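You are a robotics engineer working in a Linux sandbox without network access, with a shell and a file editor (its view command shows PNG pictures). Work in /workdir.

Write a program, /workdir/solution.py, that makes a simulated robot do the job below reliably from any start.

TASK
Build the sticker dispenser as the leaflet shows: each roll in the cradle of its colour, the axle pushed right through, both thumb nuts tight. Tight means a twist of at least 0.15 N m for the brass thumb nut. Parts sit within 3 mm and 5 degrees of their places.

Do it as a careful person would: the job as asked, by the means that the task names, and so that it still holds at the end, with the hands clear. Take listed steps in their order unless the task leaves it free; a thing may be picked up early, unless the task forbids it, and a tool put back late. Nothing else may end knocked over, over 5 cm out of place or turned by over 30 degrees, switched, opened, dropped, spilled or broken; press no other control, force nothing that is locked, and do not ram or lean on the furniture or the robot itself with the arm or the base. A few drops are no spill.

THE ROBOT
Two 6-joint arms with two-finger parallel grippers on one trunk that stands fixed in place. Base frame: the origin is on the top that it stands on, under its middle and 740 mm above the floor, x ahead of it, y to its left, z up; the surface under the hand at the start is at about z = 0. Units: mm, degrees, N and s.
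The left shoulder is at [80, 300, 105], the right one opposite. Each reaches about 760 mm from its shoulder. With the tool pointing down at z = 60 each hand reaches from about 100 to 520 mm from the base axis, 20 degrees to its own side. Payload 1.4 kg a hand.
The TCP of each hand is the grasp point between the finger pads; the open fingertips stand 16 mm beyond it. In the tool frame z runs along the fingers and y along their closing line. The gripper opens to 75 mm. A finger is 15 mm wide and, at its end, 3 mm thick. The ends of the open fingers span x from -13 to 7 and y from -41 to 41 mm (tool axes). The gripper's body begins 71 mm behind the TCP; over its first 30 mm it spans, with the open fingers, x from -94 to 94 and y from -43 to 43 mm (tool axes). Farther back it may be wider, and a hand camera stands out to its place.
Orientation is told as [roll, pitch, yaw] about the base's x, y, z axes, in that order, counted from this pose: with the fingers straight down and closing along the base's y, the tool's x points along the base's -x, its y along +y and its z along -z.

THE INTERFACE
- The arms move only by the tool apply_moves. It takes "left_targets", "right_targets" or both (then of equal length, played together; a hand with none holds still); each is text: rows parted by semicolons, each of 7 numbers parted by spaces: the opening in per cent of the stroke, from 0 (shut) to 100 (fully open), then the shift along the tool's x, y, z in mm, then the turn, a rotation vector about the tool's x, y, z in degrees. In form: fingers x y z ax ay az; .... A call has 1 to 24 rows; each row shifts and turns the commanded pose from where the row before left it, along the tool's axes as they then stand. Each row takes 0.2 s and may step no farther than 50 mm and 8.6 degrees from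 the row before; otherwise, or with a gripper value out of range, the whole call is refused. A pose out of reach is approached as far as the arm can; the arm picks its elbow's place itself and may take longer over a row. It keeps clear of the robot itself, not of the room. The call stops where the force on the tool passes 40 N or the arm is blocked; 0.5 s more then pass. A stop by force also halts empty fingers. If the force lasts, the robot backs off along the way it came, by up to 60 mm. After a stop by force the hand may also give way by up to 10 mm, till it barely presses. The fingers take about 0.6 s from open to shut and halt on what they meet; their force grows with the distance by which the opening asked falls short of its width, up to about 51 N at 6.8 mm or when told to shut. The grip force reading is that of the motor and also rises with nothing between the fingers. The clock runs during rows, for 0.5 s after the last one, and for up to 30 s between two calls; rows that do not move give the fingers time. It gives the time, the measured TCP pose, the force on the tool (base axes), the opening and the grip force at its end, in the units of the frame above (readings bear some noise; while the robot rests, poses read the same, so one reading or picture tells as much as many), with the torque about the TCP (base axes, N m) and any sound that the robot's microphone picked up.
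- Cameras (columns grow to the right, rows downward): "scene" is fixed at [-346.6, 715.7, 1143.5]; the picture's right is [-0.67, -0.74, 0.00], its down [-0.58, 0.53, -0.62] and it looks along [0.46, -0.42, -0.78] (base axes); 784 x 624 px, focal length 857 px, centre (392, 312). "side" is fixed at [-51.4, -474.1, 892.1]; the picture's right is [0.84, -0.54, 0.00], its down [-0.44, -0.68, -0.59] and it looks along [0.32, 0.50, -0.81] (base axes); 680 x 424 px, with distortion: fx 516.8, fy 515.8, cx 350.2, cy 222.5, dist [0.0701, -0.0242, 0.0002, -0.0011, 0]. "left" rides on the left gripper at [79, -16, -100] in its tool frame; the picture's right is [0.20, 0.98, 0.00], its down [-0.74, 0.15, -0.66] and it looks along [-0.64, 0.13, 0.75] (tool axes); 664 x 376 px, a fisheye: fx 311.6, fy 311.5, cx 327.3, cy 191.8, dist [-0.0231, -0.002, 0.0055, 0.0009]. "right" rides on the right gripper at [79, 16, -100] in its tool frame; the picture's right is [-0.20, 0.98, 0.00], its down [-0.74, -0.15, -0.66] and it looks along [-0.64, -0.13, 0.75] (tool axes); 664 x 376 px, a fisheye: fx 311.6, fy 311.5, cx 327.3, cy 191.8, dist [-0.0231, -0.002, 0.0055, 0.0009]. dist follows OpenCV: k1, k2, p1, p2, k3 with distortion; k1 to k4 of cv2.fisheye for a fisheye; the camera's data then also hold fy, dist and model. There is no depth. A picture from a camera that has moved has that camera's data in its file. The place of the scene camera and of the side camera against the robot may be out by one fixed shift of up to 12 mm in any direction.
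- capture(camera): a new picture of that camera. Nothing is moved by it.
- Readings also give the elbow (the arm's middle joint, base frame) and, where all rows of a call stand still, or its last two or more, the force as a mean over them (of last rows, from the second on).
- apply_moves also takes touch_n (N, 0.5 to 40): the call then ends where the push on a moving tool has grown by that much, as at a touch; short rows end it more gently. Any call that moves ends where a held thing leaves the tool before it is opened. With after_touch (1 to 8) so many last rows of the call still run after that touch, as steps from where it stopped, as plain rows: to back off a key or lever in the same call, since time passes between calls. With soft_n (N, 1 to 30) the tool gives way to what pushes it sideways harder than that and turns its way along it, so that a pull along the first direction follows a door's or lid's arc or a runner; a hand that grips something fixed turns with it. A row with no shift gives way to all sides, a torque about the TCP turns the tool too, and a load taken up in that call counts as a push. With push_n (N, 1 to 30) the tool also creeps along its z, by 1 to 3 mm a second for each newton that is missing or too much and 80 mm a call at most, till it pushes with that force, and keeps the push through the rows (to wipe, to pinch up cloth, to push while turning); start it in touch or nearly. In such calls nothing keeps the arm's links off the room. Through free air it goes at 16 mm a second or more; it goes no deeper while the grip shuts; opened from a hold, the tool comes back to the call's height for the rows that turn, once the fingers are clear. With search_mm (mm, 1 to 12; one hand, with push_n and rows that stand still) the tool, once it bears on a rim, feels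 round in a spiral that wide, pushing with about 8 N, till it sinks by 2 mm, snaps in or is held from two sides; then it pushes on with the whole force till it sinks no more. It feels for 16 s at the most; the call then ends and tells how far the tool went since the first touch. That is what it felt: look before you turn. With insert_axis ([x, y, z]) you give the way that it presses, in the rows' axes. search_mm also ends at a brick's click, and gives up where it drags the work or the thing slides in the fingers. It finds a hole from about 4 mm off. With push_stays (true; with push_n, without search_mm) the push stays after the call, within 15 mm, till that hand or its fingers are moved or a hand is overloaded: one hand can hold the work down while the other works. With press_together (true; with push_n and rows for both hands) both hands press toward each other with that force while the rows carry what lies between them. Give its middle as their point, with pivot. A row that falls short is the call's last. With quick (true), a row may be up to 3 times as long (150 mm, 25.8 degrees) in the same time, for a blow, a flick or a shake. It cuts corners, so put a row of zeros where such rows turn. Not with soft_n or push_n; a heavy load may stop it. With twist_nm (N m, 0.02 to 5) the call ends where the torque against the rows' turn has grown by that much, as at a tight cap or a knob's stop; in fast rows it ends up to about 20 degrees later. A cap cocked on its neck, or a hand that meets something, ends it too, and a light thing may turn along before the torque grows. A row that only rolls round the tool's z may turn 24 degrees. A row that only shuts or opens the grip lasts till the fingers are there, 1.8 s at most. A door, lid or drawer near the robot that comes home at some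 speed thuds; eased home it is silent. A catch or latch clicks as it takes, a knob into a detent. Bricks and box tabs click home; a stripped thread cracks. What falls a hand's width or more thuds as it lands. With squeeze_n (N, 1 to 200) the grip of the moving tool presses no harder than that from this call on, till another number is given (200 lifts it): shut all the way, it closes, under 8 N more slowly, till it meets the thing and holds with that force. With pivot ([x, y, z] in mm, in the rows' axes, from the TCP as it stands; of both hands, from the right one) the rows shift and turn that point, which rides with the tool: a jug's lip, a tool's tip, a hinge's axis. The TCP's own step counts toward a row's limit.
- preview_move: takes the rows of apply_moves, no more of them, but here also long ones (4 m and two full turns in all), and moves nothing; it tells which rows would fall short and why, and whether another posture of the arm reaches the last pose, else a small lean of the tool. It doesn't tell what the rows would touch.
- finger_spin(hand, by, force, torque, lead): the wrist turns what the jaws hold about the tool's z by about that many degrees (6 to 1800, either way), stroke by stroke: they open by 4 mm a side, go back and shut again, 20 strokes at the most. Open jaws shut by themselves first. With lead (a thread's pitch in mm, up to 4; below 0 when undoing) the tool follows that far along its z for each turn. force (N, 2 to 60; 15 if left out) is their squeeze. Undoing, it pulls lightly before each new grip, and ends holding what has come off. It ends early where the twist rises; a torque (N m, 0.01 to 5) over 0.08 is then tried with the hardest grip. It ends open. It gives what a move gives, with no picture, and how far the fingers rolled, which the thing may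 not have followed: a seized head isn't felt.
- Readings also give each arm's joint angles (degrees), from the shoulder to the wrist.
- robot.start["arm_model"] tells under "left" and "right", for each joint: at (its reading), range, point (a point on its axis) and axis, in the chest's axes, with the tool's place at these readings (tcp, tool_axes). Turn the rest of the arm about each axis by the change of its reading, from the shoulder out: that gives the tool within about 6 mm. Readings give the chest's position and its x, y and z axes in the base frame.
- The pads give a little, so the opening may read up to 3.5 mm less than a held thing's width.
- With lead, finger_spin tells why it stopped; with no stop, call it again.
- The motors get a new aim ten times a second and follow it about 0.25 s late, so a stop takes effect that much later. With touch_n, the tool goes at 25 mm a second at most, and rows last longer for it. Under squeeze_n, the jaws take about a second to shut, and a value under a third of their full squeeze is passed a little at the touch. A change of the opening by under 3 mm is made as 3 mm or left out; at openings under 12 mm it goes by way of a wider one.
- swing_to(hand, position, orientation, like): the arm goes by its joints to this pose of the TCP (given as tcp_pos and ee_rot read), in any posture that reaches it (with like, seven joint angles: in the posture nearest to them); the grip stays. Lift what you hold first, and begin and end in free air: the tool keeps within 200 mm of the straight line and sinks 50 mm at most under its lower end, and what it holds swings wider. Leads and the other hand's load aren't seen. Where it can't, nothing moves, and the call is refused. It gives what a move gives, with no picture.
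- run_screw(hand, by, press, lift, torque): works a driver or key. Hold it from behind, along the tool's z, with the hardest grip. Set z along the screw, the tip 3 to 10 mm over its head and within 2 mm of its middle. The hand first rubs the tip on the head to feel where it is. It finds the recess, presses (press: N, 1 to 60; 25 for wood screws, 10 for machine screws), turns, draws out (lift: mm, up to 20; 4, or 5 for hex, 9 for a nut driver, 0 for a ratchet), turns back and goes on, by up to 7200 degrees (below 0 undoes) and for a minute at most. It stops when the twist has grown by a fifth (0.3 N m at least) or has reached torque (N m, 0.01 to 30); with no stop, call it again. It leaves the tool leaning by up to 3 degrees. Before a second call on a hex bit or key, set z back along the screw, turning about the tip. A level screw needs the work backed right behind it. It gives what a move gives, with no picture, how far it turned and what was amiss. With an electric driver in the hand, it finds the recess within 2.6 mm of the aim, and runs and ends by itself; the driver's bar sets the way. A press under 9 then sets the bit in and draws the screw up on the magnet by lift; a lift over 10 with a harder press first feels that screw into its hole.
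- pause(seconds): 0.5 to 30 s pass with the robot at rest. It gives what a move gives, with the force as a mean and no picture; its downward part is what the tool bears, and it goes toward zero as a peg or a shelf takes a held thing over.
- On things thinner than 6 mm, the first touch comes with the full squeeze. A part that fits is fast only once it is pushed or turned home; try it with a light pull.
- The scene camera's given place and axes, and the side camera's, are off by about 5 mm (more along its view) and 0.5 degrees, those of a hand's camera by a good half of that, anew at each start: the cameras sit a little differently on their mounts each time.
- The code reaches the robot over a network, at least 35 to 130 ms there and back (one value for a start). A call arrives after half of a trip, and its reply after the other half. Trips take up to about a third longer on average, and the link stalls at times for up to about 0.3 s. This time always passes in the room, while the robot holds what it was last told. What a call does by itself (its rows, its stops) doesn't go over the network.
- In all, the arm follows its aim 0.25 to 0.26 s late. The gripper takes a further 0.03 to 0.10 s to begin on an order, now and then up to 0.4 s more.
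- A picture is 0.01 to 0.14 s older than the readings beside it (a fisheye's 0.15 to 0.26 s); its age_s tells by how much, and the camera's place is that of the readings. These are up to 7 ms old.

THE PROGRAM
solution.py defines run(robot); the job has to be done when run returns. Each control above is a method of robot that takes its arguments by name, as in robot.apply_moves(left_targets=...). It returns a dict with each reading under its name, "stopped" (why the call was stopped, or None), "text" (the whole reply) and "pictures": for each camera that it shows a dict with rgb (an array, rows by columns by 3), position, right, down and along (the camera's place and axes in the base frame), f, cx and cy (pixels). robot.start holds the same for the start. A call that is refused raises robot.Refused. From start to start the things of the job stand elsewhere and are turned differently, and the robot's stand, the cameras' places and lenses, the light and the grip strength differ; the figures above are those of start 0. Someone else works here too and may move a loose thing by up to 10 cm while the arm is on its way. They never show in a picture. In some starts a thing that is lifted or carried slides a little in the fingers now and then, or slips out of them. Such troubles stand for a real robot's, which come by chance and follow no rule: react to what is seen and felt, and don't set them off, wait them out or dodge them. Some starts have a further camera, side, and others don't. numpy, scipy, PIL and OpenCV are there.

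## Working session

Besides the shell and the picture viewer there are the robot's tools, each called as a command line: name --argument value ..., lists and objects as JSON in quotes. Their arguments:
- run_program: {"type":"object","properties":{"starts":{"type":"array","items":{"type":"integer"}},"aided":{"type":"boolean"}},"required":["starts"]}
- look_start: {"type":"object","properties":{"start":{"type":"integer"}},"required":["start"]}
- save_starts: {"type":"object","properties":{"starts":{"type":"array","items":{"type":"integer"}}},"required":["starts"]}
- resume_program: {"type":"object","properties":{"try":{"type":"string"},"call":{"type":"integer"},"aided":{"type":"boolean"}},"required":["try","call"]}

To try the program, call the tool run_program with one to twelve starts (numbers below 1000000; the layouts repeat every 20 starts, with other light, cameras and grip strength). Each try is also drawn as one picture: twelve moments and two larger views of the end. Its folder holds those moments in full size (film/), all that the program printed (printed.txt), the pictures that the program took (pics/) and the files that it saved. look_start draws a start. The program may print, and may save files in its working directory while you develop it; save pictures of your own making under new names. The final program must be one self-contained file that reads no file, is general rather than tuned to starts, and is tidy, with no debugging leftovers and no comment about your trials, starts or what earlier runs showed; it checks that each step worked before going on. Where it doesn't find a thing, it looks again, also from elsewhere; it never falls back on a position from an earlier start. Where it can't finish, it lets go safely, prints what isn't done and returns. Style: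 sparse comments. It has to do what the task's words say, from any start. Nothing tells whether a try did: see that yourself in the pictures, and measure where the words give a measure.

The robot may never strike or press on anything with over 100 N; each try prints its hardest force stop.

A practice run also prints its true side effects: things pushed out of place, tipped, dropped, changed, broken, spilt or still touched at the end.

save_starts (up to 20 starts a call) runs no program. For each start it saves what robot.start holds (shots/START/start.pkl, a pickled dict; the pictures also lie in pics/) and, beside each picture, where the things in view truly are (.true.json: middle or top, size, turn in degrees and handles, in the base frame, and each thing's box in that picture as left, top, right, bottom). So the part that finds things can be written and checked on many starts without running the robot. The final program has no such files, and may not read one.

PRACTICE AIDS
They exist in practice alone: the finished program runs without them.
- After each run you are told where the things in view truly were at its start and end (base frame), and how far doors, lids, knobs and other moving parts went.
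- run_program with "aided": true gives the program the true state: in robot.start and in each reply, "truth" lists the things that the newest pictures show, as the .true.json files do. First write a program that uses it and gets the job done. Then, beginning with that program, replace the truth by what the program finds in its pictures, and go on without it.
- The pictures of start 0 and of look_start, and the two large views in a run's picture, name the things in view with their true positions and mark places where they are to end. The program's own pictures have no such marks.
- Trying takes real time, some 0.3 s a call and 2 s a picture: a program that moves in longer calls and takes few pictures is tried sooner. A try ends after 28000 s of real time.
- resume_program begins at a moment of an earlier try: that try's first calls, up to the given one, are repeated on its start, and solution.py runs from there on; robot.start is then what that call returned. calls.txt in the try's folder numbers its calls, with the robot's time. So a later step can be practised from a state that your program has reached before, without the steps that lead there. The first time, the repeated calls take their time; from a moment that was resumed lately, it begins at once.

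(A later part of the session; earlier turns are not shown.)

```bash
cd /workdir; ls; wc -l src/*.py; cat mk.sh; cat src/i_scene.py
```

```text
dev
mk.sh
pics
runs
shots
solution.py
src
start0
v
    89 src/a_geom.py
   320 src/b_vision.py
    68 src/c_kin.py
   120 src/d_models.py
    88 src/e_belief.py
   181 src/f_arm.py
   147 src/g_parts.py
   106 src/h_find.py
   361 src/i_scene.py
    91 src/j_plan.py
   234 src/k_hands.py
   370 src/l_job.py
   160 src/z_dev.py
  2335 total
#!/bin/bash
# mk.sh final | mk.sh [SKIP tuple]
cd /workdir
if [ "$1" = final ]; then cat src/[a-y]_*.py > solution.py; else cat src/[a-z]_*.py > solution.py
  [ -n "$1" ] && sed -i "s/^SKIP = ()/SKIP = $1/" solution.py; fi
python -m pyflakes solution.py 2>/dev/null | head; python -c "import ast;ast.parse(open('solution.py').read())"; wc -l solution.py; date


# ---------------------------------------------------------------- the scene: what stands where, and getting about in it

PARKED = {'left': np.array([20.0, -20, 95, 80, 0, 0]), 'right': np.array([-20.0, -20, 95, 80, 0, 0])}
STAND = Shape().solid(box((24, 96), (200, 400), (-3, 3))).solid(box((24, 96), (-400, -200), (-3, 3)))
STAND = STAND.solid(lathe((0, 0, 0), Z, [(0, 60), (45, 60)], 16)).solid(lathe((0, 0, 0), Z, [(45, 38), (90, 38)], 12)).done()
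BOARD_COLOUR = np.array([1.08, 1.02, 0.90])
LEANS = np.array([attitude(r, p, 0) @ turn(Z * y) for r in range(-45, 46, 15) for p in range(-45, 46, 15) for y in range(0, 360, 30)])
AIMS = [(unit(np.array([-0.42, side, 0.9])), far, cost + 1.5 * abs(side))
        for side in (0, 0.6, -0.6) for far, cost in ((1, 0), (1.25, 0.6), (1.55, 1.5))]
FAR, CRUISE = 30.0, 78.0
DETOURS = [(0, 0), (110, 0), (135, 0), (160, 0), (200, 0), (160, 50), (240, 0), (220, 70), (160, -50), (220, -80), (280, 100), (160, -130)]


def back(T, by):
    return T @ pose((0, 0, -by))


def up(T, by):
    return shifted(T, Z * by)


def limbs(frames):
    shoulder, elbow, wrist, hand = frames[1:5, :3, 3]
    return [(frames[0, :3, 3] * (1, 1, 0), frames[0, :3, 3], 38), (shoulder, elbow, 36), (elbow, wrist, 38), (wrist, hand, 36)]


class Obstacles:
    def __init__(self, solids, rods=(), balls=None):
        self.planes, corners, self.rods, self.balls = [], [], rods, balls
        for shape, T in solids:
            for (planes, _, _), faces in zip(shape.solids, shape.faces):
                self.planes.append(planes @ inv(T))
                corners.append(act(T, faces.reshape(-1, 3)))
        self.low, self.high = np.array([c.min(0) for c in corners]), np.array([c.max(0) for c in corners])

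    def clearance(self, points, berth=0.0):
        reach = FAR + np.max(berth)
        room, low, high = np.full(len(points), reach), self.low - reach, self.high + reach
        for k in np.flatnonzero(((low < points.max(0)) & (high > points.min(0))).all(1)):
            near = np.flatnonzero(((points > low[k]) & (points < high[k])).all(1))
            room[near] = np.minimum(room[near], (points[near] @ self.planes[k][:, :3].T + self.planes[k][:, 3]).max(1))
        for a, b, radius in self.rods:
            room = np.minimum(room, off_segment(points, a, b) - radius)
        return min(FAR, (room - berth).min())


class Scene:
    def __init__(self, robot):
        self.robot, self.belief = robot, Belief()
        self.arms = [Arm(robot, side, self.belief) for side in ('left', 'right')]
        self.parts, self.board = [], np.eye(4)

    def other(self, arm):
        return self.arms[arm is self.arms[0]]

    def obstacles(self, arm=None, without=None, reserved=()):
        """All that stands about; if an arm is named, also its partner, as it stands and at the reserved readings."""
        base = self.belief.base()
        solids = [(BASE, np.eye(4)), (BOARD, self.board), (ROOM, self.board), (STAND, base)]
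        solids += [(p.shape, p.T) for p in self.parts if p.T is not None and p is not without]
        rods = [(act(base, (0, 0, 85)), act(base, (-100, 0, 900)), 30)]
        if arm is None:
            return Obstacles(solids, rods)
        partner = self.other(arm)
        for q in (partner.q, *reserved):
            frames = self.belief.frames(partner.side, q)
            solids += partner.solids(frames[-1], partner.width) + [(CAMERA_BODY, frames[-1])]
            solids += [(partner.part.shape, frames[-1] @ partner.hold)] if partner.part else []
            rods += limbs(frames)
        return Obstacles(solids, rods, np.vstack([body(partner.side, q) for q in (partner.q, *reserved)]))

    def has_room(self, part, T):
        """Whether the part could lie at T. The surroundings are modelled on the large side, so it may reach into them."""
        points = act(T, part.skin)
        solids = [(BASE, np.eye(4)), (BOARD, self.board)] + [(p.shape, p.T) for p in self.parts if p.T is not None]
        return Obstacles(solids).clearance(points) > -2.5 and self.obstacles().clearance(points) > -20

    def clearance(self, arm, q, obstacles, width, load=False):
        frames = self.belief.frames(arm.side, q)
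        points, berth = arm.skin(width, load)
        points = act(frames[-1], points)
        links = np.vstack([np.linspace(a, b, 6) for a, b, _ in limbs(frames)[2:]])
        room = min(0.65 * (own_room(arm.side, q) + 14), obstacles.clearance(points, berth), obstacles.clearance(links, 38))
        if obstacles.balls is not None:
            own = body(arm.side, q)[:, None]
            room = min(room, (norm(own[..., :3] - obstacles.balls[:, :3]) - own[..., 3] - obstacles.balls[:, 3]).min() - 22)
        return room

    # ------------------------------------------------------------ travel

    def _raised(self, arm, q, level, pull):
        T = chain(arm.side, q)[-1]
        inward = unit((FOOT[arm.side] - T[:3, 3]) * (1, 1, 0))
        T = shifted(T, Z * max(0, level - T[2, 3]) + inward * pull)
        return np.clip(joints(arm.side, T), LOWEST + 2, HIGHEST - 2)

    @staticmethod
    def _rows(arm, a, b):
        tools = [chain(arm.side, q)[-1] for q in np.linspace(a, b, 5)]
        steps = np.array([gap(A, B) for A, B in zip(tools, tools[1:])])
        return 4 * max(norm(steps[:, :3]).max() / 38, norm(steps[:, 3:]).max() / 7.6)

    def _slack(self, arm, probes, obstacles, want):
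        """By how much a way keeps clearer than it must; near its ends it may come as close as they do."""
        width = arm.width if arm.part else max(arm.width, arm.opening)
        rooms = np.array([self.clearance(arm, q, obstacles, width, True) for q in probes])
        tools = np.array([self.belief.frames(arm.side, q)[-1] for q in probes])
        lows = placed(tools, arm.skin(width, True)[0][::3])[..., 2].min(1)
        needs, floor = want, CRUISE
        for end in (0, -1):
            way = tools[:, :3, 3] - tools[end, :3, 3]
            needs = np.minimum(needs, rooms[end] + 0.15 * norm(way) - 2)
            floor = np.minimum(floor, lows[end] + 0.7 * norm(way[:, :2]) - 25)
        return min((rooms - needs).min(), (lows - floor).min() / 10)

    def way(self, arm, q, want=14.0):
        """The lowest way to the joint readings that keeps clear of everything, or None."""
        obstacles, ways = self.obstacles(arm), []
        for level, pull in DETOURS:
            stops = [arm.q, self._raised(arm, arm.q, level, pull), self._raised(arm, q, level, pull), q]
            legs = [(a, b, self._rows(arm, a, b)) for a, b in zip(stops, stops[1:]) if abs(a - b).max() > 0.05]
            if not legs:
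                return [q]
            probes = np.vstack([np.linspace(a, b, int(rows * 2.5) + 2) for a, b, rows in legs])
            slack = self._slack(arm, probes, obstacles, want)
            way = [a + (b - a) * share for a, b, rows in legs for share in eased(rows)]
            if slack > 4 - want and (self.parked(self.other(arm)) or 'other arm' not in arm.preview(way)):
                ways.append((slack, way))
                if slack > 0:
                    break
        return max(ways, key=lambda way: way[0])[1] if ways else None

    def travel(self, arm, q):
        arm.sync()
        way = self.way(arm, q)
        if way is None:
            raise Trouble(f'there is no free way for the {arm.side} arm')
        arm.follow(way, rest=2)

    @staticmethod
    def parked(arm):
        return abs(arm.q - PARKED[arm.side]).max() < 5

    def park(self, arm):
        if not self.parked(arm):
            self.travel(arm, PARKED[arm.side])

    # ------------------------------------------------------------ looking

    def blockers(self, arm=None, T=None, width=None):
        """What hides things, with the arm's hand at T."""
        found = [(BASE, np.eye(4), -0.2), (BOARD, self.board, -0.2), (ROOM, self.board, 0.0)]
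        found += [(p.shape, p.T, 0.7) for p in self.parts if p.T is not None]
        for hand in self.arms:
            own = hand is arm
            at = T if own else hand.T
            found += [(shape, S, 1.2 if own else 3.0) for shape, S in hand.solids(at, width if own and width else hand.width)]
            found += [] if own else [(CAMERA_BODY, at, 5.0)]
            found += [(hand.part.shape, at @ hand.hold, 1.0)] if hand.part else []
        return found

    def place_view(self, view, arm, T):
        view.T, view.tool, view.blockers = T @ arm.mount, T, self.blockers(arm, T)

    def snap(self, arm):
        view = View(self.robot.capture(camera=arm.side)['pictures'][arm.side])
        self.place_view(view, arm, arm.T)
        view.balance = arm.balance
        return view

    def look(self, arm):
        view = self.snap(arm)
        self.localise(view, arm)
        return view

    def localise(self, view, arm, guess=None):
        """Corrects the hand's pose by the edges of base and board in its picture.

        Where a free fit explains the picture clearly better than the belief allows, the belief is loosened.
        """
        kit, doubt = BASE.beside(BOARD, self.board), self.belief.doubt(arm.side, arm.q)[1]
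        shift, tilt = np.sqrt([np.linalg.eigvalsh(part)[-1] for part in (doubt[:3, :3], doubt[3:, 3:])])
        starts = [np.eye(4) if guess is None else guess]
        fit = align([view], kit, np.eye(4), doubt, view.tool, (5, 4, 3, 2, 2), starts[0])
        span = np.clip(2.5 * (tilt + shift / 4), 3.5 * (fit.share < 0.6), 8)
        if span > 1.6:
            poses = around(starts[0], view.T, (0, 0, 8, span, span, max(1.5, 2 * tilt)), (1, 1, 8, 0.5, 0.5, 1.5))
            starts.append(poses[search([view], kit, poses, 2, 200).argmax()])
        loose = doubt + np.diag([5, 5, 5, 2, 2, 2]) ** 2
        free = max((align([view], kit, np.eye(4), loose, view.tool, (6, 6, 5, 5, 4, 3, 2, 2), start) for start in starts), key=lambda f: f.share)
        if guess is None and self.follow_base(view, free):
            self.place_view(view, arm, arm.T)
            return self.localise(view, arm, free.T)
        for loosened in range(5):
            if free.share < max(0.5, fit.share * (1.04 + 8 / (fit.count + 1))):
                break
            if loosened:
                self.belief.loosen(arm.side, 0.004 * 4 ** loosened)
            fit = align([view], kit, np.eye(4), self.belief.doubt(arm.side, arm.q)[1], view.tool, (4, 3, 2, 2), free.T)
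        view.located = fit.share > 0.45 and fit.count > 30
        if view.located:
            self.belief.learn(arm.side, arm.q, inv(fit.T) @ view.tool, fit.spread)
            self.place_view(view, arm, inv(fit.T) @ view.tool)
            arm.balance = self.white_balance(view)
        return fit

    def base_slip(self, view, joint):
        """The board's step, seen from the base, where base and board fit the view clearly better apart; else None.

        The parts on the base have some play, so a short step must also show in the edges of the bare base.
        """
        base = [(BASE, np.eye(4))]
        load = [(part.shape, part.T) for part in self.parts if part.T is not None and on_base(part.T[:3, 3])]
        bare, laden, board = (view.sketch(things) for things in (base, base + load, [(BOARD, self.board)]))
        fits, gains, loose, flat = [], [], (8, 8, 5, 2, 2, 4), [0, 1, 5]
        for sketch in (laden, board):
            if view.extent(sketch) < 220:
                return None
            fit = align([view], sketch, joint.T, loose, np.eye(4), (4, 3, 2, 2))
            if fit.share < 0.5:
                poses = around(joint.T, joint.T, (16, 16, 0, 0, 0, 7), (2, 2, 1, 1, 1, 1))
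                start = poses[search([view], sketch, poses, 2, 200).argmax()]
                fit = max(fit, align([view], sketch, start, loose, np.eye(4), (4, 3, 2, 2)), key=lambda f: f.share)
            fits.append(fit)
            gains.append(fit.share - align([view], sketch, joint.T, (0.01,) * 6, None, (2,)).share)
        weights, step = np.linalg.inv(fits[0].spread + fits[1].spread)[flat], np.zeros(6)
        step[flat] = np.linalg.solve(weights[:, flat], weights @ gap(np.eye(4), inv(fits[0].T) @ fits[1].T))
        length = norm(step * (1, 1, 0, 0, 0, 2))
        if min(fit.share for fit in fits) < 0.5 or max(gains) < 0.15 or length < 1.2:
            return None
        for sketch in (laden, bare) if length < 7 else (laden,):
            slid, *kept = (align([view], sketch.beside(board, S), T, loose, np.eye(4), (3, 2, 2))
                           for S, T in ((nudge(step), fits[0].T), (np.eye(4), fits[0].T), (np.eye(4), joint.T)))
            if slid.count < max(fit.count for fit in kept) + 12 + 0.04 * slid.shown:
                return None
        return step

    def follow_base(self, view, joint):
        """If the base has slid, keeps the frame with it by shifting all else the other way."""
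        step = self.base_slip(view, joint)
        if step is not None:
            self.board = nudge(step) @ self.board
            self.belief.unsettle(step)
            for part in self.parts:
                if part.T is not None and not on_base(part.T[:3, 3]):
                    part.T = part.last = nudge(step) @ part.T
        return step is not None

    @staticmethod
    def white_balance(view):
        points = box(np.arange(-130, 171, 15), np.arange(-430, 431, 15), [BOARD_TOP + 0.5])
        colours = view.colours(view.pixels(points[view.shows(points)]))
        if len(colours) > 30:
            board = np.median(colours / (colours.mean(1, keepdims=True) + 1e-3), axis=0)
            view.balance, view.tints = np.clip(BOARD_COLOUR / board, 0.75, 1.3), {}
        return view.balance

    def calibrate_camera(self, arm, views):
        """Finds how the camera sits on the hand from the outlines of the fingers."""
        fingers = Shape()
        for finger, way in arm.fingers:
            for faces, look in zip(finger.faces, (DARK, DARK, None)):
                fingers.solid(np.unique(faces.reshape(-1, 3), axis=0) + (0, way * arm.width / 2, 0), look, 1.2)
        fingers.rows = [row for row in fingers.rows if (fingers.corners[list(row[:2]), 2] != KNUCKLE).any()]
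        views = [copy.copy(view) for view in views]
        for view in views:
            view.T, view.blockers = arm.mount, [(PALM, pose((4, 0, 5)), 0.0)]
        poses = around(np.eye(4), np.eye(4), (12, 12, 12, 0, 0, 0), (2, 1, 2, 1, 1, 1))
        start = poses[search(views, fingers.done(), poses, 2.5, 150).argmax()]
        fit = align(views, fingers, np.eye(4), (3, 3, 3, 0.25, 0.25, 0.25), arm.mount, (6, 4, 3, 2, 2), start)
        if fit.share > 0.55:
            arm.mount = inv(fit.T) @ arm.mount
        return fit

    def viewpoints(self, arm, points, distance, seen, skip=None, along=None, reserved=()):
        """Yields joint readings from which the arm's camera shows the points, the best first, with the line of sight.

        The line is unlike those already seen along, and as near as may be to the axis `along`.
        """
        points = np.asarray(points, float).reshape(-1, 3)
        turns = np.vstack([LEANS] * len(AIMS))
        sights = np.vstack([LEANS @ aim for aim, _, _ in AIMS])
        ranges, costs = (np.repeat([aim[k] for aim in AIMS], len(LEANS)) for k in (1, 2))
        stand = poses_of(points.mean(0) - sights * distance * ranges[:, None] - turns @ arm.mount[:3, 3], turns)
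        qs, spares = self.belief.readings(arm.side, stand)
        costs = costs + 2 * (1 + sights[:, 2]) + 2 * (1 + turns[:, 2, 2]) + abs(qs - arm.q).max(1) / 100
        for direction in seen:
            costs += 3 * np.clip(1 - norm(sights - direction) / 0.6, 0, 1)
        if along is not None:
            costs += 7 * np.maximum(0.7 - abs(sights @ along), 0)
        usable = np.flatnonzero((spares > 3) & (stand[:, 2, 3] > CRUISE + 20))
        obstacles, probe, rated = self.obstacles(arm, reserved=reserved), View(arm.lens), []
        for k in [*usable[np.argsort(costs[usable])[:900]], None]:
            while rated and (k is None or rated[0][0] <= costs[k]):
                best = heapq.heappop(rated)[1]
                yield qs[best], sights[best]
            if k is not None and self.clearance(arm, qs[k], obstacles, arm.opening, True) > 20:
                probe.T, probe.blockers = stand[k] @ arm.mount, self.blockers(arm, stand[k], arm.opening)
                heapq.heappush(rated, (costs[k] + 8 * (1 - probe.shows(points, skip).mean()), k))

    def face(self, arm, points, distance, seen=None, **wishes):
        arm.opening, seen, barred = arm.STROKE, [] if seen is None else seen, []
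        arm.sync()
        for q, sight in self.viewpoints(arm, points, distance, seen, **wishes):
            if any(abs(q - other).max() < 20 for other in barred):
                continue
            way = self.way(arm, q)
            if way is not None:
                seen.append(sight)
                return arm.follow(way, rest=2)
            barred.append(q)
            if len(barred) > 7:
                break
        raise Trouble(f'the {arm.side} arm has no place to look from')

    def inspect(self, arm, points, distance, seen=None, **wishes):
        self.face(arm, points, distance, seen, **wishes)
        return self.look(arm)

    # ------------------------------------------------------------ finding the kit

    @staticmethod
    def spot_cradles(view):
        """The kit's pose as the view shows it, by the row of coloured cradles, or None."""
        xs, ys, step, best = np.arange(-240, 241, 2.0), np.arange(-420, 421, 2.0), 2, (0, None)
        for yaw in range(-24, 25, 4):
            R = turn(Z * yaw)
            pixels = view.pixels(np.stack(np.meshgrid(xs, ys, [34.0], indexing='ij'), -1)[:, :, 0] @ R.T)
            total = 0
            for colour, y in CRADLES.items():
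                tint = view.colours(pixels, view.tint(colour)) * view.inside(pixels)
                tint = cv2.blur(cv2.dilate(tint, np.ones((3, 3))), (11, 9))
                total += np.minimum(*(np.roll(tint, (-x // step, -round(y / step)), (0, 1)) for x in (18, -18)))
            i, j = np.unravel_index(total.argmax(), total.shape)
            best = max(best, (total[i, j], pose(R @ (xs[i], ys[j], 0), R)), key=lambda b: b[0])
        return best[1] if best[0] > 2.6 else None

    def orient(self, arm, first):
        """Calibrates the arm's camera and finds the kit with it."""
        seen = []
        views = [View(self.robot.start['pictures'][arm.side])] if arm.width > 74 else []
        for y in (0, 0, 110, -110, 0):
            spots = box((-30, 30), (y - 100, y, y + 100), [WEDGE_TOP + 5])
            self.face(arm, spots, 300 if first else 250, seen)
            view = self.snap(arm)
            views.append(view)
            if self.calibrate_camera(arm, views).share <= 0.55:
                continue
            self.place_view(view, arm, arm.T)
            kit = self.spot_cradles(view)
            if kit is not None and first:
                self.belief.kit = self.belief.kit @ kit
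                self.place_view(view, arm, arm.T)
                kit = np.eye(4)
            if kit is not None:
                self.localise(view, arm, kit)
                if view.located:
                    return view
        raise Trouble(f'the {arm.side} camera does not find the base')
```

```bash
cd /workdir; export OMP_NUM_THREADS=1; timeout 550 python dev/dry.py 8 12 14 16 2>&1 | tail -40
```

```text
8 pur:l3.0 yel:l1.2 gre:l3.0 blu:l3.1 red:r3.3 ora:l1.8 axl:r5.2w19.6 W pee:l1.1 W thu:l0.3 Tl25 thu:r0.8 Tl25 Pl0 Pl0 Pl0 Pl15 Pl15 axl:l0.1w19.6 previews 11 sim 424 cpu 13
12 pur:l3.9 yel:l1.2 gre:r0.7>[ -15. -215.] gre:l1.2 blu:l1.4 red:r3.8 ora:l1.4 axl:r5.2w19.6 W pee:l1.1 W thu:l0.2 Tl25 thu:r0.8 Tl25 Pl0 Pl0 Pl0 Pl15 Pl15 axl:l0.1w19.6 previews 11 sim 441 cpu 14
14 pur:r1.9 yel:l1.5 gre:r4.2>[ -15. -215.]w22 gre:r1.5 blu:r1.2 red:r3.5 ora:r1.2 axl:r2.7w19.6 W pee:l1.1 W thu:r0.1>[-112.    0.] thu:l0.1 Tl25 thu:r0.1 Tr25 Pr0 Pl0 Pl0 Pl15 Pr15 axl:l1.0w19.6 previews 12 sim 460 cpu 14
16 pur:r1.2 yel:r1.2 gre:r1.6 blu:r1.2 red:r1.5 ora:r1.1 axl:r0.3w19.6 W pee:l1.3 W thu:r1.2 Tl25 thu:r0.1 Tr25 Pr0 Pr0 Pl0 Pl15 Pr15 axl:r0.4w19.6 previews 14 sim 427 cpu 11
```

```bash
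cd /workdir; cat src/k_hands.py
```

```text
# ---------------------------------------------------------------- finding, taking and setting down

class Workshop(Scene):
    def nearer(self, place):
        """The arms, the one whose foot is nearer to the place first."""
        return sorted(self.arms, key=lambda arm: norm(act(self.belief.base(), FOOT[arm.side]) - place))

    def glance(self, points, distance, seen=None, **wishes):
        """A view of the points by whichever arm can give one, or None."""
        for arm in self.nearer(np.mean(points, axis=0)):
            try:
                self.park(self.other(arm))
                return self.inspect(arm, points, distance, seen, **wishes)
            except Trouble:
                continue
        return None

    def record(self, part, T, views=()):
        T = part.at_rest(T)
        part.T, part.last, part.near = T, T, T[:3, 3]
        for view in views:
            view.blockers = [b for b in view.blockers if b[0] is not part.shape] + [(part.shape, T, 0.7)]
            view.open = {}

    def refit(self, part, views, T=None):
        """Corrects the pose of a resting part; False if the views do not show it there."""
        T = part.T if T is None else T
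        frame = pose(T[:3, 3])
        sigma = (3, 3, 1, 1.5, 1.5, 4) if len(views) == 1 else (3, 3, 3, 4, 4, 4)
        poses = around(T, frame, (6, 6, 0, 0, 0, 9), (1.5, 1.5, 1, 1, 1, 3))
        merit = search(views, part.shape, poses, 1.2, 100) - 0.004 * norm(poses[:, :3, 3] - T[:3, 3])
        fits = [align(views, part.shape, T, sigma, frame, (4, 3, 2, 2), start) for start in (T, poses[merit.argmax()])]
        merit, fit = max(((rating(part, views, fit, True), fit) for fit in fits), key=lambda found: found[0])
        if merit > LIKELY:
            self.record(part, part.nearest_twin(fit.T, T), views)
        return merit > LIKELY

    def gauge(self, part, views):
        """Measures how far a part in the row leans or has slid; False if the views do not show it in its seat."""
        frame, give = pose(act(part.goal, part.pivot)), np.array(part.give)
        starts = [frame @ nudge(k * give * (give == give.max())) @ inv(frame) @ part.goal for k in part.slips]
        fit = max((align(views, part.shape, part.goal, give, frame, (4, 3, 2, 2), start) for start in starts), key=lambda f: f.lead)
        if fit.lead > 2:
            self.record(part, fit.T, views)
        return fit.lead > 2

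    def study(self, part, T, needed, expected=False):
        """Looks closely from two sides at what seems to be the part."""
        seen = []
        views = [view for view in (self.glance(act(T, part.skin[::5]), 200, seen) for _ in range(2)) if view]
        if part.in_row(T) and views and self.gauge(part, views):
            return True
        mark = act(T, part.mark)
        as_it_was = [(T[:3, :3], T[2, 3] - floors(mark, 0.01)[0])]
        found = [match(part, views, mark, 9, as_it_was, (-6, 0, 6), expected), match(part, views, mark, 12, part.rests)]
        if isinstance(part, Bar):
            found.append(trace(part, views, mark))
        elif max(merit for merit, _ in found) < 1.3 * SURE:
            found.append(match(part, views, mark, 12, part.askew, (0, 6, 12, 20)))
        merit, T = max(found, key=lambda f: f[0])
        if merit > needed:
            self.record(part, T if part.last is None else part.nearest_twin(T, part.last))
        return merit > needed

    def find(self, part, views=()):
        """Searches ever farther from where the part was last known. The better a sighting, the less a close look must add."""
        part.T, views, refuted = None, list(views), []
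        if part.last is not None and self.study(part, part.last, SURE, True):
            return True
        spots = sorted(box(np.linspace(-230, 190, 4), np.linspace(-400, 440, 6), [20]), key=lambda spot: norm(spot - part.near))
        near = part.near * (1, 1, 0) + 20 * Z
        for wanted, spot in [(1, near), (2, near)] + [(n, spot) for n in (1, 2) for spot in spots]:
            patch = spot + box((-75, 0, 75), (-75, 0, 75), [0])
            close = [view for view in views if norm(view.T[:3, 3] - spot) < 430]
            if sum(view.shows(patch).mean() > 0.75 for view in close) < wanted:
                view = self.glance(patch, 260, [unit(spot - view.T[:3, 3]) for view in close])
                if view is None:
                    continue
                views.append(view)
                close.append(view)
            elif part.colour:
                continue
            merit, T = detect(part, close[-3:], self.has_room, spot)
            if merit > LIKELY and all(norm(T[:3, 3] - place) > 10 or merit > before + 0.04 for place, before in refuted):
                if self.study(part, T, np.clip(2 * SURE - merit, LIKELY + 0.03, SURE)):
                    return True
                refuted.append((T[:3, 3], merit))
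        return False

    def fit_held(self, arm, views):
        """Finds how the part sits in the fingers, where it may have slid and tipped, and gives its pose."""
        part, tool = arm.part, views[0].tool
        T, frame, sigma = tool @ arm.hold, tool @ pose((0, 0, 5)), (1, 0.4, 1.5, 0.5, 2, 0.5)

        def slid(starts, spans):
            guesses = []
            for start in starts:
                poses = around(start, frame, spans, (1, 1, 1, 1, 3, 1))
                slides, tilts = poses[:, :3, 3] - T[:3, 3], norm(turn_of(poses[:, :3, :3] @ T[:3, :3].T))
                odds = norm(slides * (0.004, 0.004, 0.002)) + 0.008 * np.maximum(slides[:, 2], 0) + 0.002 * tilts
                merits = search(views, part.shape, poses, 1.0, 120) - odds / len(starts) ** 0.5
                guesses.append((merits.max(), poses[merits.argmax()]))
            found = [align(views, part.shape, guess, sigma, frame, (3, 2, 2)) for _, guess in sorted(guesses, key=lambda g: -g[0])[:3]]
            return [fit for fit in found if arm.touches(inv(tool) @ fit.T)]

        def worth(fit):
            change = norm(gap(T, fit.T) * (1, 1, 1, 0.3, 0.3, 0.3))
            return fit.lead - min(7, 2.5 * change) - 0.15 * change

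        fits = [align(views, part.shape, T, sigma, frame, (3, 2, 2)), *slid([T], (5, 0, 12, 0, 12, 0))]
        if max(fit.share for fit in fits) < 0.55:
            fits += slid(around(up(T, -12), frame, (0, 0, 9, 0, 36, 0), (1, 1, 9, 1, 9, 1))[1:], (12, 0, 4, 0, 3, 0))
        fit = max(fits, key=worth)
        arm.sure = worth(fit) > 2
        if arm.sure:
            arm.hold = inv(tool) @ part.nearest_twin(fit.T, T)
        return tool @ arm.hold

    def see_held(self, arm, watched=False):
        return self.fit_held(arm, [self.look(hand) for hand in ([arm, self.other(arm)] if watched else [arm])])

    def watch(self, arm, points, along, poses):
        """Brings the other hand's camera to see points of the held part, clear of the poses that this will pass."""
        reserved = [arm.aim(T @ inv(arm.hold)) for T in poses]
        try:
            self.inspect(self.other(arm), points, 210, skip=arm.part.shape, along=along, reserved=reserved)
            return True
        except Trouble:
            self.park(self.other(arm))
            return False

    def pick(self, part, move, lift=25):
        arm, grip = move.arm, move.grip
        self.park(self.other(arm))
        part.T, arm.opening = move.start, grip.wide
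        self.travel(arm, arm.aim(back(part.T @ grip.T, 42)))
        if not self.refit(part, [self.look(arm)]):
            part.T = None
            raise Trouble(f'the {part.name} is not where it was')
        if not np.less(part.off(part.T, move.start), (4, 6)).all():
            raise Trouble(f'the {part.name} has moved')
        tool = part.T @ grip.T
        if arm.miss(back(tool, 42), 2, (0, 0, 0)) > 1:
            arm.line(back(tool, 30))
            arm.settle(back(tool, 30), (2, 2, 4), tries=1)
        arm.line(tool, rest=1)
        arm.line(tool) if arm.miss(tool, 2.5, (0, 0, 0)) > 1 else None
        slip = gap(np.eye(4), inv(arm.T) @ tool) * (1, 0, 1, 0, 1, 0)
        arm.set_opening(0, squeeze_n=part.squeeze)
        if not grip.width - min(4.5, grip.width / 2) < arm.width < grip.width + 2.5:
            part.T = None
            raise Trouble(f'the fingers did not close on the {part.name}')
        part.grip_width = arm.width
        arm.part, arm.grip, arm.hold = part, grip, nudge(slip) @ inv(grip.T)
        part.T = None
        if lift:
            lifted = up(arm.T, lift)
            arm.line(lifted)
            if lifted[2, 3] - arm.T[2, 3] > 10:
                arm.line(tool)
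                self.release(arm)
                raise Trouble(f'the {part.name} does not come away')

    def release(self, arm):
        part, arm.part = arm.part, None
        self.record(part, arm.T @ arm.hold)
        arm.set_opening(arm.grip.loose)
        arm.line(back(arm.T, 40), 8, rest=1)
        if not self.refit(part, [self.look(arm)]):
            part.T = None

    def pinch(self, part):
        """Closes the fingers on a seated part where it ought to stand, which rights and centres it, and lets go."""
        obstacles = self.obstacles(without=part)
        reaches = [Reach(self, arm, part, part.goal, True, obstacles, lambda tools: [], grips=part.pinches) for arm in self.arms]
        options = [(*reach.best(g), reach.arm, grip) for reach in reaches for g, grip in enumerate(part.pinches)]
        _, T, arm, grip = min(options, key=lambda option: option[0])
        if T is None:
            raise Trouble(f'no hand can set the {part.name} straight')
        tool = T @ grip.T
        arm.shunned.append(arm.aim(tool))
        self.park(self.other(arm))
        arm.opening = grip.wide
        self.travel(arm, arm.aim(back(tool, 42)))
        self.look(arm)
        arm.settle(back(tool, 20), (1.5, 0.8, 3))
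        self.look(arm)
        arm.line(tool, rest=1)
        arm.set_opening(0, squeeze_n=7)
        arm.set_opening(grip.wide)
        arm.line(back(tool, 42))
        self.record(part, part.goal)

    def bring(self, arm, T, within, points, watched=False):
        """Moves the held part in free air until the pictures show its points where they are at T."""
        arm.line(T @ inv(arm.hold))
        for _ in range(4):
            arm.settle(T @ inv(arm.hold), np.multiply(within, 0.85), act(arm.hold, points))
            if (abs(act(self.see_held(arm, watched), points) - act(T, points)) < within).all():
                return

    def leaving(self, arm, T):
        """The cost and the pose for leaving the part at T, as it now sits in the fingers."""
        return Reach(self, arm, arm.part, T, False, self.obstacles(), grips=[arm.grip.at(inv(arm.hold))]).best(0)

    def seat(self, arm, goal, heights, within, points=(0, 0, 0), watched=False, along=None, seated=(1.6, 1.6, 2.5)):
        """Lowers the held part into its seat from the first height, and from the second if it got below that."""
        self.travel(arm, arm.aim(up(goal, heights[0] + 12) @ inv(arm.hold)))
        now, watching, height = self.see_held(arm), False, heights[0]
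        for attempt in range(5):
            if norm(turn_of((arm.hold @ arm.grip.T)[:3, :3])) > 8:
                goal = self.leaving(arm, goal)[1]
                if goal is None:
                    raise Trouble(f'the {arm.part.name} has tipped in the fingers')
                self.travel(arm, arm.aim(up(goal, heights[0] + 12) @ inv(arm.hold)))
                arm.grip, height = arm.grip.at(inv(arm.hold)), heights[0]
            if not watching and (watched or attempt == 2 or not arm.sure):
                watching = self.watch(arm, act(now, arm.part.skin[::4]), along, [goal, up(goal, 70)])
                self.see_held(arm, watching)
            self.bring(arm, up(goal, height), within, points, watching)
            for wiggle in (False, True):
                pressed = up(goal, -3.5) @ inv(arm.hold)
                arm.shake(pressed, 1.3) if wiggle else arm.line(pressed, 4, rest=1)
                now = self.see_held(arm, watching)
                off = act(now, points) - act(goal, points)
                if (abs(off[..., :2]) < seated[:2]).all() and off[..., 2].max() < seated[2]:
                    return
                if off[..., 2].max() > 14:
                    break
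            height = heights[int(off[..., 2].max() < heights[1] - 3)]
            arm.line(up(arm.T, max(3, height - off[..., 2].min())), 4)
        raise Trouble(f'the {arm.part.name} does not sit down')
```

```bash
cd /workdir; cat src/l_job.py
```

```text
# ---------------------------------------------------------------- the job

PLATE_PLAY, NUT_START, NUT_OPENING = 3.3, 5.3, 37
PROBES = ((0, 0, 0), (-0.7, 0, 0), (0.7, 0, 0), (0, 0, 0.7), (0, 0, -0.7))
TIGHT, FIRM = 0.17, 0.26  # N m beyond the wrist's own friction


class Job(Workshop):
    def __init__(self, robot):
        super().__init__(robot)
        self.plates = [Plate(f'plate {k + 1}', RACK[k], pose((0, y, SLOT_FLOOR + 24))) for k, y in enumerate(SLOTS)]
        self.rolls = [Roll(f'{colour} roll', (40, -300, 40), pose((0, y, AXLE_LEVEL)), colour) for colour, y in reversed(CRADLES.items())]
        self.axle = Axle('axle', AXLE_REST, pose((0, 0.7, AXLE_LEVEL - 0.6)))
        self.bar = Bar('peel bar', BAR_REST, pose((STUDS[0, 0], 0, SHOULDER_TOP + 2.8)))
        self.nuts = [Nut(f'thumb nut {k + 1}', (-110, -300, 18), pose((*stud, SHOULDER_TOP + 11.6))) for k, stud in enumerate(STUDS[::-1])]
        self.parts = [*self.plates, *self.rolls, self.axle, self.bar, *self.nuts]

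    def survey(self):
        left, right = self.arms
        stored = [*self.plates, self.axle, self.bar]
        for part in stored:
            self.record(part, pose(part.near))
        self.park(right)
        self.orient(left, True)
        self.inspect(left, box((-80, 100), (176, 410), [62]), 260)
        self.park(left)
        views = [self.orient(right, False)]
        for x, y in ((70, -220), (70, -370), (-90, -300)):
            view = self.glance(box((x - 80, x, x + 80), (y - 80, y, y + 80), [40]), 260)
            views += [view] if view else []
        for part in self.rolls + self.nuts:
            merit, T = detect(part, views, self.has_room, part.near)
            if merit > 1.15 * SURE:
                self.record(part, T, views)
        for part in self.rolls + self.nuts:
            if part.T is None and self.find(part, views):
                self.record(part, part.T, views)

    def stations(self, part):
        """Free places where the part can be set down to be gripped anew."""
        if isinstance(part, Plate):
            places = [plate.goal for plate in self.plates] + [self.board @ pose(place) for place in RACK]
        elif isinstance(part, Roll):
            places = [roll.goal for roll in self.rolls] + [self.board @ pose((x, y, BOARD_TOP + 27.5)) for x, y in CHOCKS]
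        elif isinstance(part, Nut):
            places = self.nut_stations(part)
        elif part is self.axle:
            places = [self.board @ pose(AXLE_REST + y * Y) for y in (0, -30, 30)]
        else:
            places = [self.board @ pose(BAR_REST)]
            places += [places[0] @ pose(7.2 * Z, turn(Y * tilt)) for tilt in (-55, 55)] if part.T is not None and abs(part.T[2, 2]) < 0.8 else []
        others = [other for other in self.parts if other is not part and other.T is not None]
        taken = Obstacles([(other.shape, other.T) for other in others])
        return [T for T in places if taken.clearance(act(T, part.skin)) > 2.5]

    @staticmethod
    def nut_stations(nut):
        """A nut is righted in stages: from its head on to its side, and from there to a tilt at which it falls flat."""
        spots = [(x, y) for x, ys in ((-112, (-160, -80, 0, 80)), (40, (-180, -340)), (-55, (-255, -345))) for y in ys]
        tilt = 999 if nut.T is None else angle(nut.T[:3, 2], Z)
        tilts = [to for to, least in ((35, 37), (48, 37), (90, 120), (105, 120), (180, 181)) if tilt > least]
        ways = [(spot, np.eye(3)) for spot in spots]
        ways += [(spot, turn(Z * yaw) @ turn(X * to)) for spot in spots[4:] for to in tilts for yaw in range(0, 360, 90)]
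        return [pose((*spot, BOARD_TOP - (nut.skin @ R[2]).min()), R) for spot, R in ways]

    def set_down(self, arm, goal):
        part = arm.part
        if isinstance(part, Plate):
            self.seat(arm, goal, (15, 15), (1.6, 0.8, 2.5), (0, 0, -24), along=Y)
        elif isinstance(part, Roll):
            self.seat(arm, goal, (46, 8), (2.0, 1.3, 3.0), along=X, seated=(3, 1.7, 5))
        elif part is self.axle:
            self.seat(arm, goal, (14, 12), (2.0, 4.0, 3.0), [(0, -60, 0), (0, 80, 0)], True, X, (3, 9, 4))
        else:
            self.seat(arm, goal, (12, 8), (2.0, 2.0, 3.0), along=X)
        self.release(arm)
        if abs(goal[2, 2]) < 0.95 and isinstance(part, (Nut, Bar)):
            part.T = None

    # ------------------------------------------------------------ the axle

    def drawn_back(self, home, y):
        """The axle on its line with its tip at y."""
        return shifted(home, Y * (y - act(home, self.axle.tip)[1]))

    def thread_axle(self, arm, home):
        entry = self.drawn_back(home, SLOTS[0] - 9)
        self.travel(arm, arm.aim(up(entry, 15) @ inv(arm.hold)))
        for _ in range(3):
            shaft = act(self.see_held(arm), np.outer(range(-100, 121, 20), Y))
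            watching = self.watch(arm, shaft * (1, 1, 0) + (AXLE_LEVEL + 3) * Z, X, [entry])
            self.see_held(arm, watching)
            self.bring(arm, entry, (1.0, 2.5, 1.0), [self.axle.tip, self.axle.mark], watching)
            self.park(self.other(arm))
            if self.push_axle(arm, home):
                return self.release(arm)
            self.withdraw(arm)
        raise Trouble('the axle does not go through the plates')

    def push_axle(self, arm, home):
        """Pushes the axle through in steps too short to tip it in the fingers; where it stubs, tries a little to each side.

        The axle drags the plates over in their slots, and goes back with them when they are righted, so it is pushed that much farther.
        """
        y, stubs = act(arm.T @ arm.hold, self.axle.tip)[1], []
        for step in itertools.count(1):
            y += 5.5
            tries = sum(abs(y - stub) < 17 for stub in stubs)
            if tries >= len(PROBES):
                return False
            if y > SLOTS[-1] + 16:
                break
            there = self.drawn_back(home, y) @ pose(self.axle.mark, turn(PROBES[tries])) @ pose(-self.axle.mark) @ inv(arm.hold)
            arm.line(there, 4, rest=1)
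            if step % 4 == 0:
                self.look(arm)
            lag = there[1, 3] - arm.T[1, 3]
            if lag > 4.5:
                stubs.append(y - lag)
                y = stubs[-1] - 17
                arm.line(self.drawn_back(home, y) @ inv(arm.hold), 4)
        for _ in range(3):
            if (self.see_held(arm) - home)[1, 3] < PLATE_PLAY - 1:
                arm.line(shifted(home, PLATE_PLAY * Y) @ inv(arm.hold), 3, rest=1)
        return True

    def push_home(self, arm, home):
        """Pushes once more. Each time a little more of the tolerance is used, as righting the plates undoes some of it."""
        if not self.push_axle(arm, home):
            raise Trouble('the axle does not go through the plates')
        self.axle.slack = min(2.5, self.axle.slack + 0.3)
        self.release(arm)

    # ------------------------------------------------------------ the bar and the nuts

    def lay_bar(self, arm, goal):
        self.seat(arm, goal, (18, 18), (0.7, 0.7, 2.5), [(0, -114, 0), (0, 114, 0)], True, X)
        self.release(arm)

    def start_nut(self, arm, goal):
        self.seat(arm, up(goal, NUT_START), (7, 7), (0.6, 0.6, 2), (0, 0, -6), along=X, seated=(1.6, 1.6, 1.25))
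        arm.part.strokes = 0
        self.release(arm)

    def stroke(self, nut):
        """The arm and the tool poses for the longest clockwise turn of the nut, with the nut at the origin."""
        tools = poses_of((0, 0, 14), [attitude(0, 0, -yaw) for yaw in np.arange(0, 550, 7.5)]) @ pose(1.5 * X)
        obstacles, ways = self.obstacles(without=nut), []
        for arm in self.arms:
            qs, spares = self.belief.readings(arm.side, pose(nut.goal[:3, 3]) @ tools)
            free = np.array([s > 4 and self.clearance(arm, q, obstacles, NUT_OPENING) > 2.5 for q, s in zip(qs, spares)])
            for first, count in itertools.product(range(48), (7, 13, 19, 25)):
                span = slice(first, first + count)
                if free[span].all():
                    ways.append((25 / count + stretch(qs[span]).mean() + facing(tools[first], nut.goal) / 4, arm, tools[span]))
        if not ways:
            raise Trouble(f'no hand can turn the {nut.name}')
        return min(ways, key=lambda way: way[0])[1:]

    def see_nut(self, arm, nut):
        """Measures how high the nut stands on its stud."""
        view = self.look(arm)
        fits = [align([view], nut.shape, up(nut.goal, z), (0.4, 0.4, 2, 0.2, 0.2, 0.2), None, (4, 3, 2, 2)) for z in (nut.height(), 0)]
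        fit = max(fits, key=lambda fit: rating(nut, [view], fit))
        if rating(nut, [view], fit) > LIKELY:
            self.record(nut, fit.T)
        elif not self.refit(nut, [view]) or not nut.started():
            nut.T = None
            raise Trouble(f'the {nut.name} is not on its stud')
        if nut.height() < (NUT_START - nut.strokes) / 2:
            self.reject(nut, 'slid down its stud')

    def reject(self, nut, sign):
        """Takes the nut on the stud to be the wrong way up."""
        self.record(nut, nut.T @ OVER)
        nut.loose = True
        raise Trouble(f'the {nut.name} {sign}, so it has to be turned over')

    @staticmethod
    def strain(arm, poses, idle):
        """Turns the gripped nut step by step until it resists firmly or the pads slip; gives the highest twist."""
        most = 0
        for before, T in zip(poses, poses[1:]):
            for share in (0.5, 1) if most > 0.1 else (1,):
                arm.follow([arm.aim(moved(before, share * gap(before, T)))], rest=1)
                twist = arm.reply[arm.side + '_wrist_torque'][2] - idle
                most = max(most, twist)
                if most > FIRM or most > TIGHT and twist < most - 0.1 or arm.miss(T, (4, 4, 6), (0, 0, 0)) > 12:
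                    return most
        return most

    def tighten(self, nut):
        """Runs the nut down stroke by stroke, then strains it until two grips in a row have found it tight."""
        arm, tools = self.stroke(nut)
        self.park(self.other(arm))
        arm.opening, idle, twists, resists = NUT_OPENING, [0.14], [0, 0, 0], False
        self.travel(arm, arm.aim(up(pose(nut.T[:3, 3]) @ tools[0], 35)))
        rounds = 10 + 400 // len(tools)
        for _ in range(rounds):
            self.see_nut(arm, nut)
            poses = pose((*nut.goal[:2, 3], nut.T[2, 3])) @ tools
            arm.sync()
            arm.settle(poses[0], (1.3, 1.3, 1.2), tries=1)
            arm.set_opening(0, squeeze_n=200)
            if not 17 < arm.width < 24:
                raise Trouble(f'the fingers did not close on the {nut.name}')
            nut.strokes += 1
            if resists:
                twists.append(self.strain(arm, poses, np.median(idle)))
                resists = twists[-1] > 0.12
            else:
                resists = arm.drive([arm.aim(T) for T in poses[1:]], twist_nm=0.15)
                twist = arm.reply[arm.side + '_wrist_torque'][2]
                resists, idle = resists or twist > 0.33, idle + [twist] * int(not resists)
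            arm.set_opening(NUT_OPENING)
            nut.tight = min(twists[-2:]) > FIRM or min(twists[-3:]) > TIGHT
            if nut.tight:
                break
            reached = np.argmin([norm(gap(T, arm.T)[3:]) for T in poses])
            arm.sync()
            arm.follow([arm.aim(T) for T in poses[reached::-1]], rest=1)
        arm.line(up(arm.T, 40))
        self.see_nut(arm, nut)
        if max(twists) < 0.12 and nut.strokes > rounds:
            self.reject(nut, 'turns freely')
        if not nut.home():
            nut.tight = False
            raise Trouble(f'the {nut.name} is not tight on the bar')

    # ------------------------------------------------------------ the order of things

    def advance(self, part):
        """Takes the part one move nearer to its place."""
        put, ending, lift = self.set_down, {}, 25
        if part.pinches and (part.in_row(part.T) or self.axle.in_row(self.axle.last)):
            return self.pinch(part)
        elif isinstance(part, Roll):
            ending = {'passing': lambda tools: [up(tools, 30), up(tools, 58)]}
        elif isinstance(part, Nut) and part.started():
            return self.tighten(part)
        elif isinstance(part, Nut):
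            part.loose = False
            put, ending = self.start_nut, {'extra': lambda arm, tools: facing(tools, part.goal) + 30 * (1 + tools[..., 2, 2])}
        elif part is self.bar:
            put = self.lay_bar
        elif part is self.axle and part.in_row(part.T):
            put, lift, ending = self.push_home, 0, {'passing': lambda tools: []}
        elif part is self.axle:
            put, ending = self.thread_axle, {
                'passing': lambda tools: [shifted(tools, (0, y, z)) for y, z in ((-80, 0), (-160, 0), (-238, 0), (-232, 20))],
                'extra': lambda arm, tools: 6 * (arm.side == 'left')}  # the left hand is in a better place to watch the tip
        move = plan(self, part, part.goal, self.stations(part) if lift else [], **ending)
        try:
            self.pick(part, move, lift)
            (put if move.final else self.set_down)(move.arm, move.end if lift else part.nearest_twin(move.end, move.start))
        except Trouble:
            move.arm.shunned += [move.arm.aim(T @ move.grip.T) for T in (move.start, move.end)]
            raise

    def withdraw(self, arm):
        """Takes the held part straight out of whatever it is in."""
        arm.sync()
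        now = arm.T @ arm.hold
        if arm.part is self.axle and self.axle.in_row(now):
            arm.line(self.drawn_back(self.axle.nearest_twin(self.axle.goal, now), SLOTS[0] - 16) @ inv(arm.hold), 5, rest=1)
        elif act(now, arm.part.skin)[:, 2].min() < CRUISE:
            arm.line(up(arm.T, CRUISE - act(now, arm.part.skin)[:, 2].min()))

    def put_aside(self, arm):
        self.withdraw(arm)
        self.see_held(arm)
        options = [self.leaving(arm, T) for T in self.stations(arm.part)]
        options = [(cost + norm(gap(T, arm.T)[:3]) / 300 + 3 * (arm.part.off(T, arm.part.goal)[0] < 1), T) for cost, T in options if T is not None]
        if not options:
            raise Trouble(f'there is no place to put the {arm.part.name} aside')
        self.set_down(arm, min(options, key=lambda option: option[0])[1])

    def let_go(self, arm):
        """Lowers a part that cannot be put aside until it nearly touches something, and opens the hand."""
        obstacles, drop = self.obstacles(arm), 0
        while drop < 300 and self.clearance(arm, arm.aim(up(arm.T, -drop - 2)), obstacles, arm.grip.loose, True) > 1:
            drop += 2
        arm.line(up(arm.T, -drop), rest=1)
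        self.release(arm)

    def recover(self):
        """Frees both hands, an empty one first, and parks them."""
        for arm in sorted(self.arms, key=lambda arm: bool(arm.part and arm.holding())):
            for free in (self.put_aside, self.put_aside, self.let_go, self.release):
                if arm.part and arm.holding():
                    with contextlib.suppress(Trouble):
                        self.park(self.other(arm))
                    with contextlib.suppress(Trouble):
                        free(arm)
            if arm.part:
                arm.part.near, arm.part = (arm.T @ arm.hold)[:3, 3], None
            if arm.T[2, 3] < 110:
                with contextlib.suppress(Trouble):
                    arm.sync()
                    arm.set_opening(arm.width + 14 if arm.opening == 0 else arm.opening)
                    arm.line(back(arm.T, 45))
        for arm in self.arms:
            with contextlib.suppress(Trouble):
                self.park(arm)

    def install(self, part):
        failures, failed = 0, False
        for arm in self.arms:
            arm.shunned = []
        for _ in range(18):
            try:
                if failed:
                    self.recover()
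                failed = False
                if part.T is None and not self.find(part):
                    break
                if part.home():
                    return
                self.advance(part)
            except Trouble as trouble:
                print(f'Trying again: {trouble}.')
                failures, failed = failures + 1, True
            if failures > 6:
                break
        raise Trouble(f'the {part.name} could not be put in its place')

    def review(self, parts):
        """Looks the row over from above. Plates and rolls that are on the axle cannot have left it."""
        views = [self.glance(box((-36, 0, 36), (y - 60, y, y + 60), [72]), 190, along=Z) for y in (-55, 55)]
        views = [view for view in views if view and view.located]
        for part in parts if views else ():
            locked = part.pinches and self.axle.in_row(self.axle.last)
            if not (self.gauge(part, views) or locked or part.T is None or self.refit(part, views)):
                part.T = None

    def put_right(self, parts):
        """Corrects one plate or the axle at a time, since they move together, and the rolls last."""
        for _ in range(20):
            self.review(parts)
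            wrong = [part for part in parts if not part.home()]
            if not wrong:
                return
            for part in wrong if isinstance(wrong[0], Roll) else wrong[:1]:
                self.install(part)

    def work(self):
        self.survey()
        row = [*self.plates, self.axle, *self.rolls]
        for stage, checked in ((self.plates, self.plates), (self.rolls, self.plates + self.rolls), ([self.axle], row), ([self.bar, *self.nuts], row)):
            for part in stage:
                self.install(part)
            self.put_right(checked)


def facing(tools, goal):
    """The cost of a hand camera that looks away from the middle of the base."""
    return 1 - tools[..., :2, 0] @ unit(goal[:2, 3])


def run(robot):
    job = Job(robot)
    try:
        job.work()
    except Exception as trouble:
        print(f'Stopped: {trouble}.')
    job.recover()
    left = [part.name for part in job.parts if not part.home()]
    print('Not done: ' + ', '.join(left) + '.' if left else 'The dispenser is built.')
```

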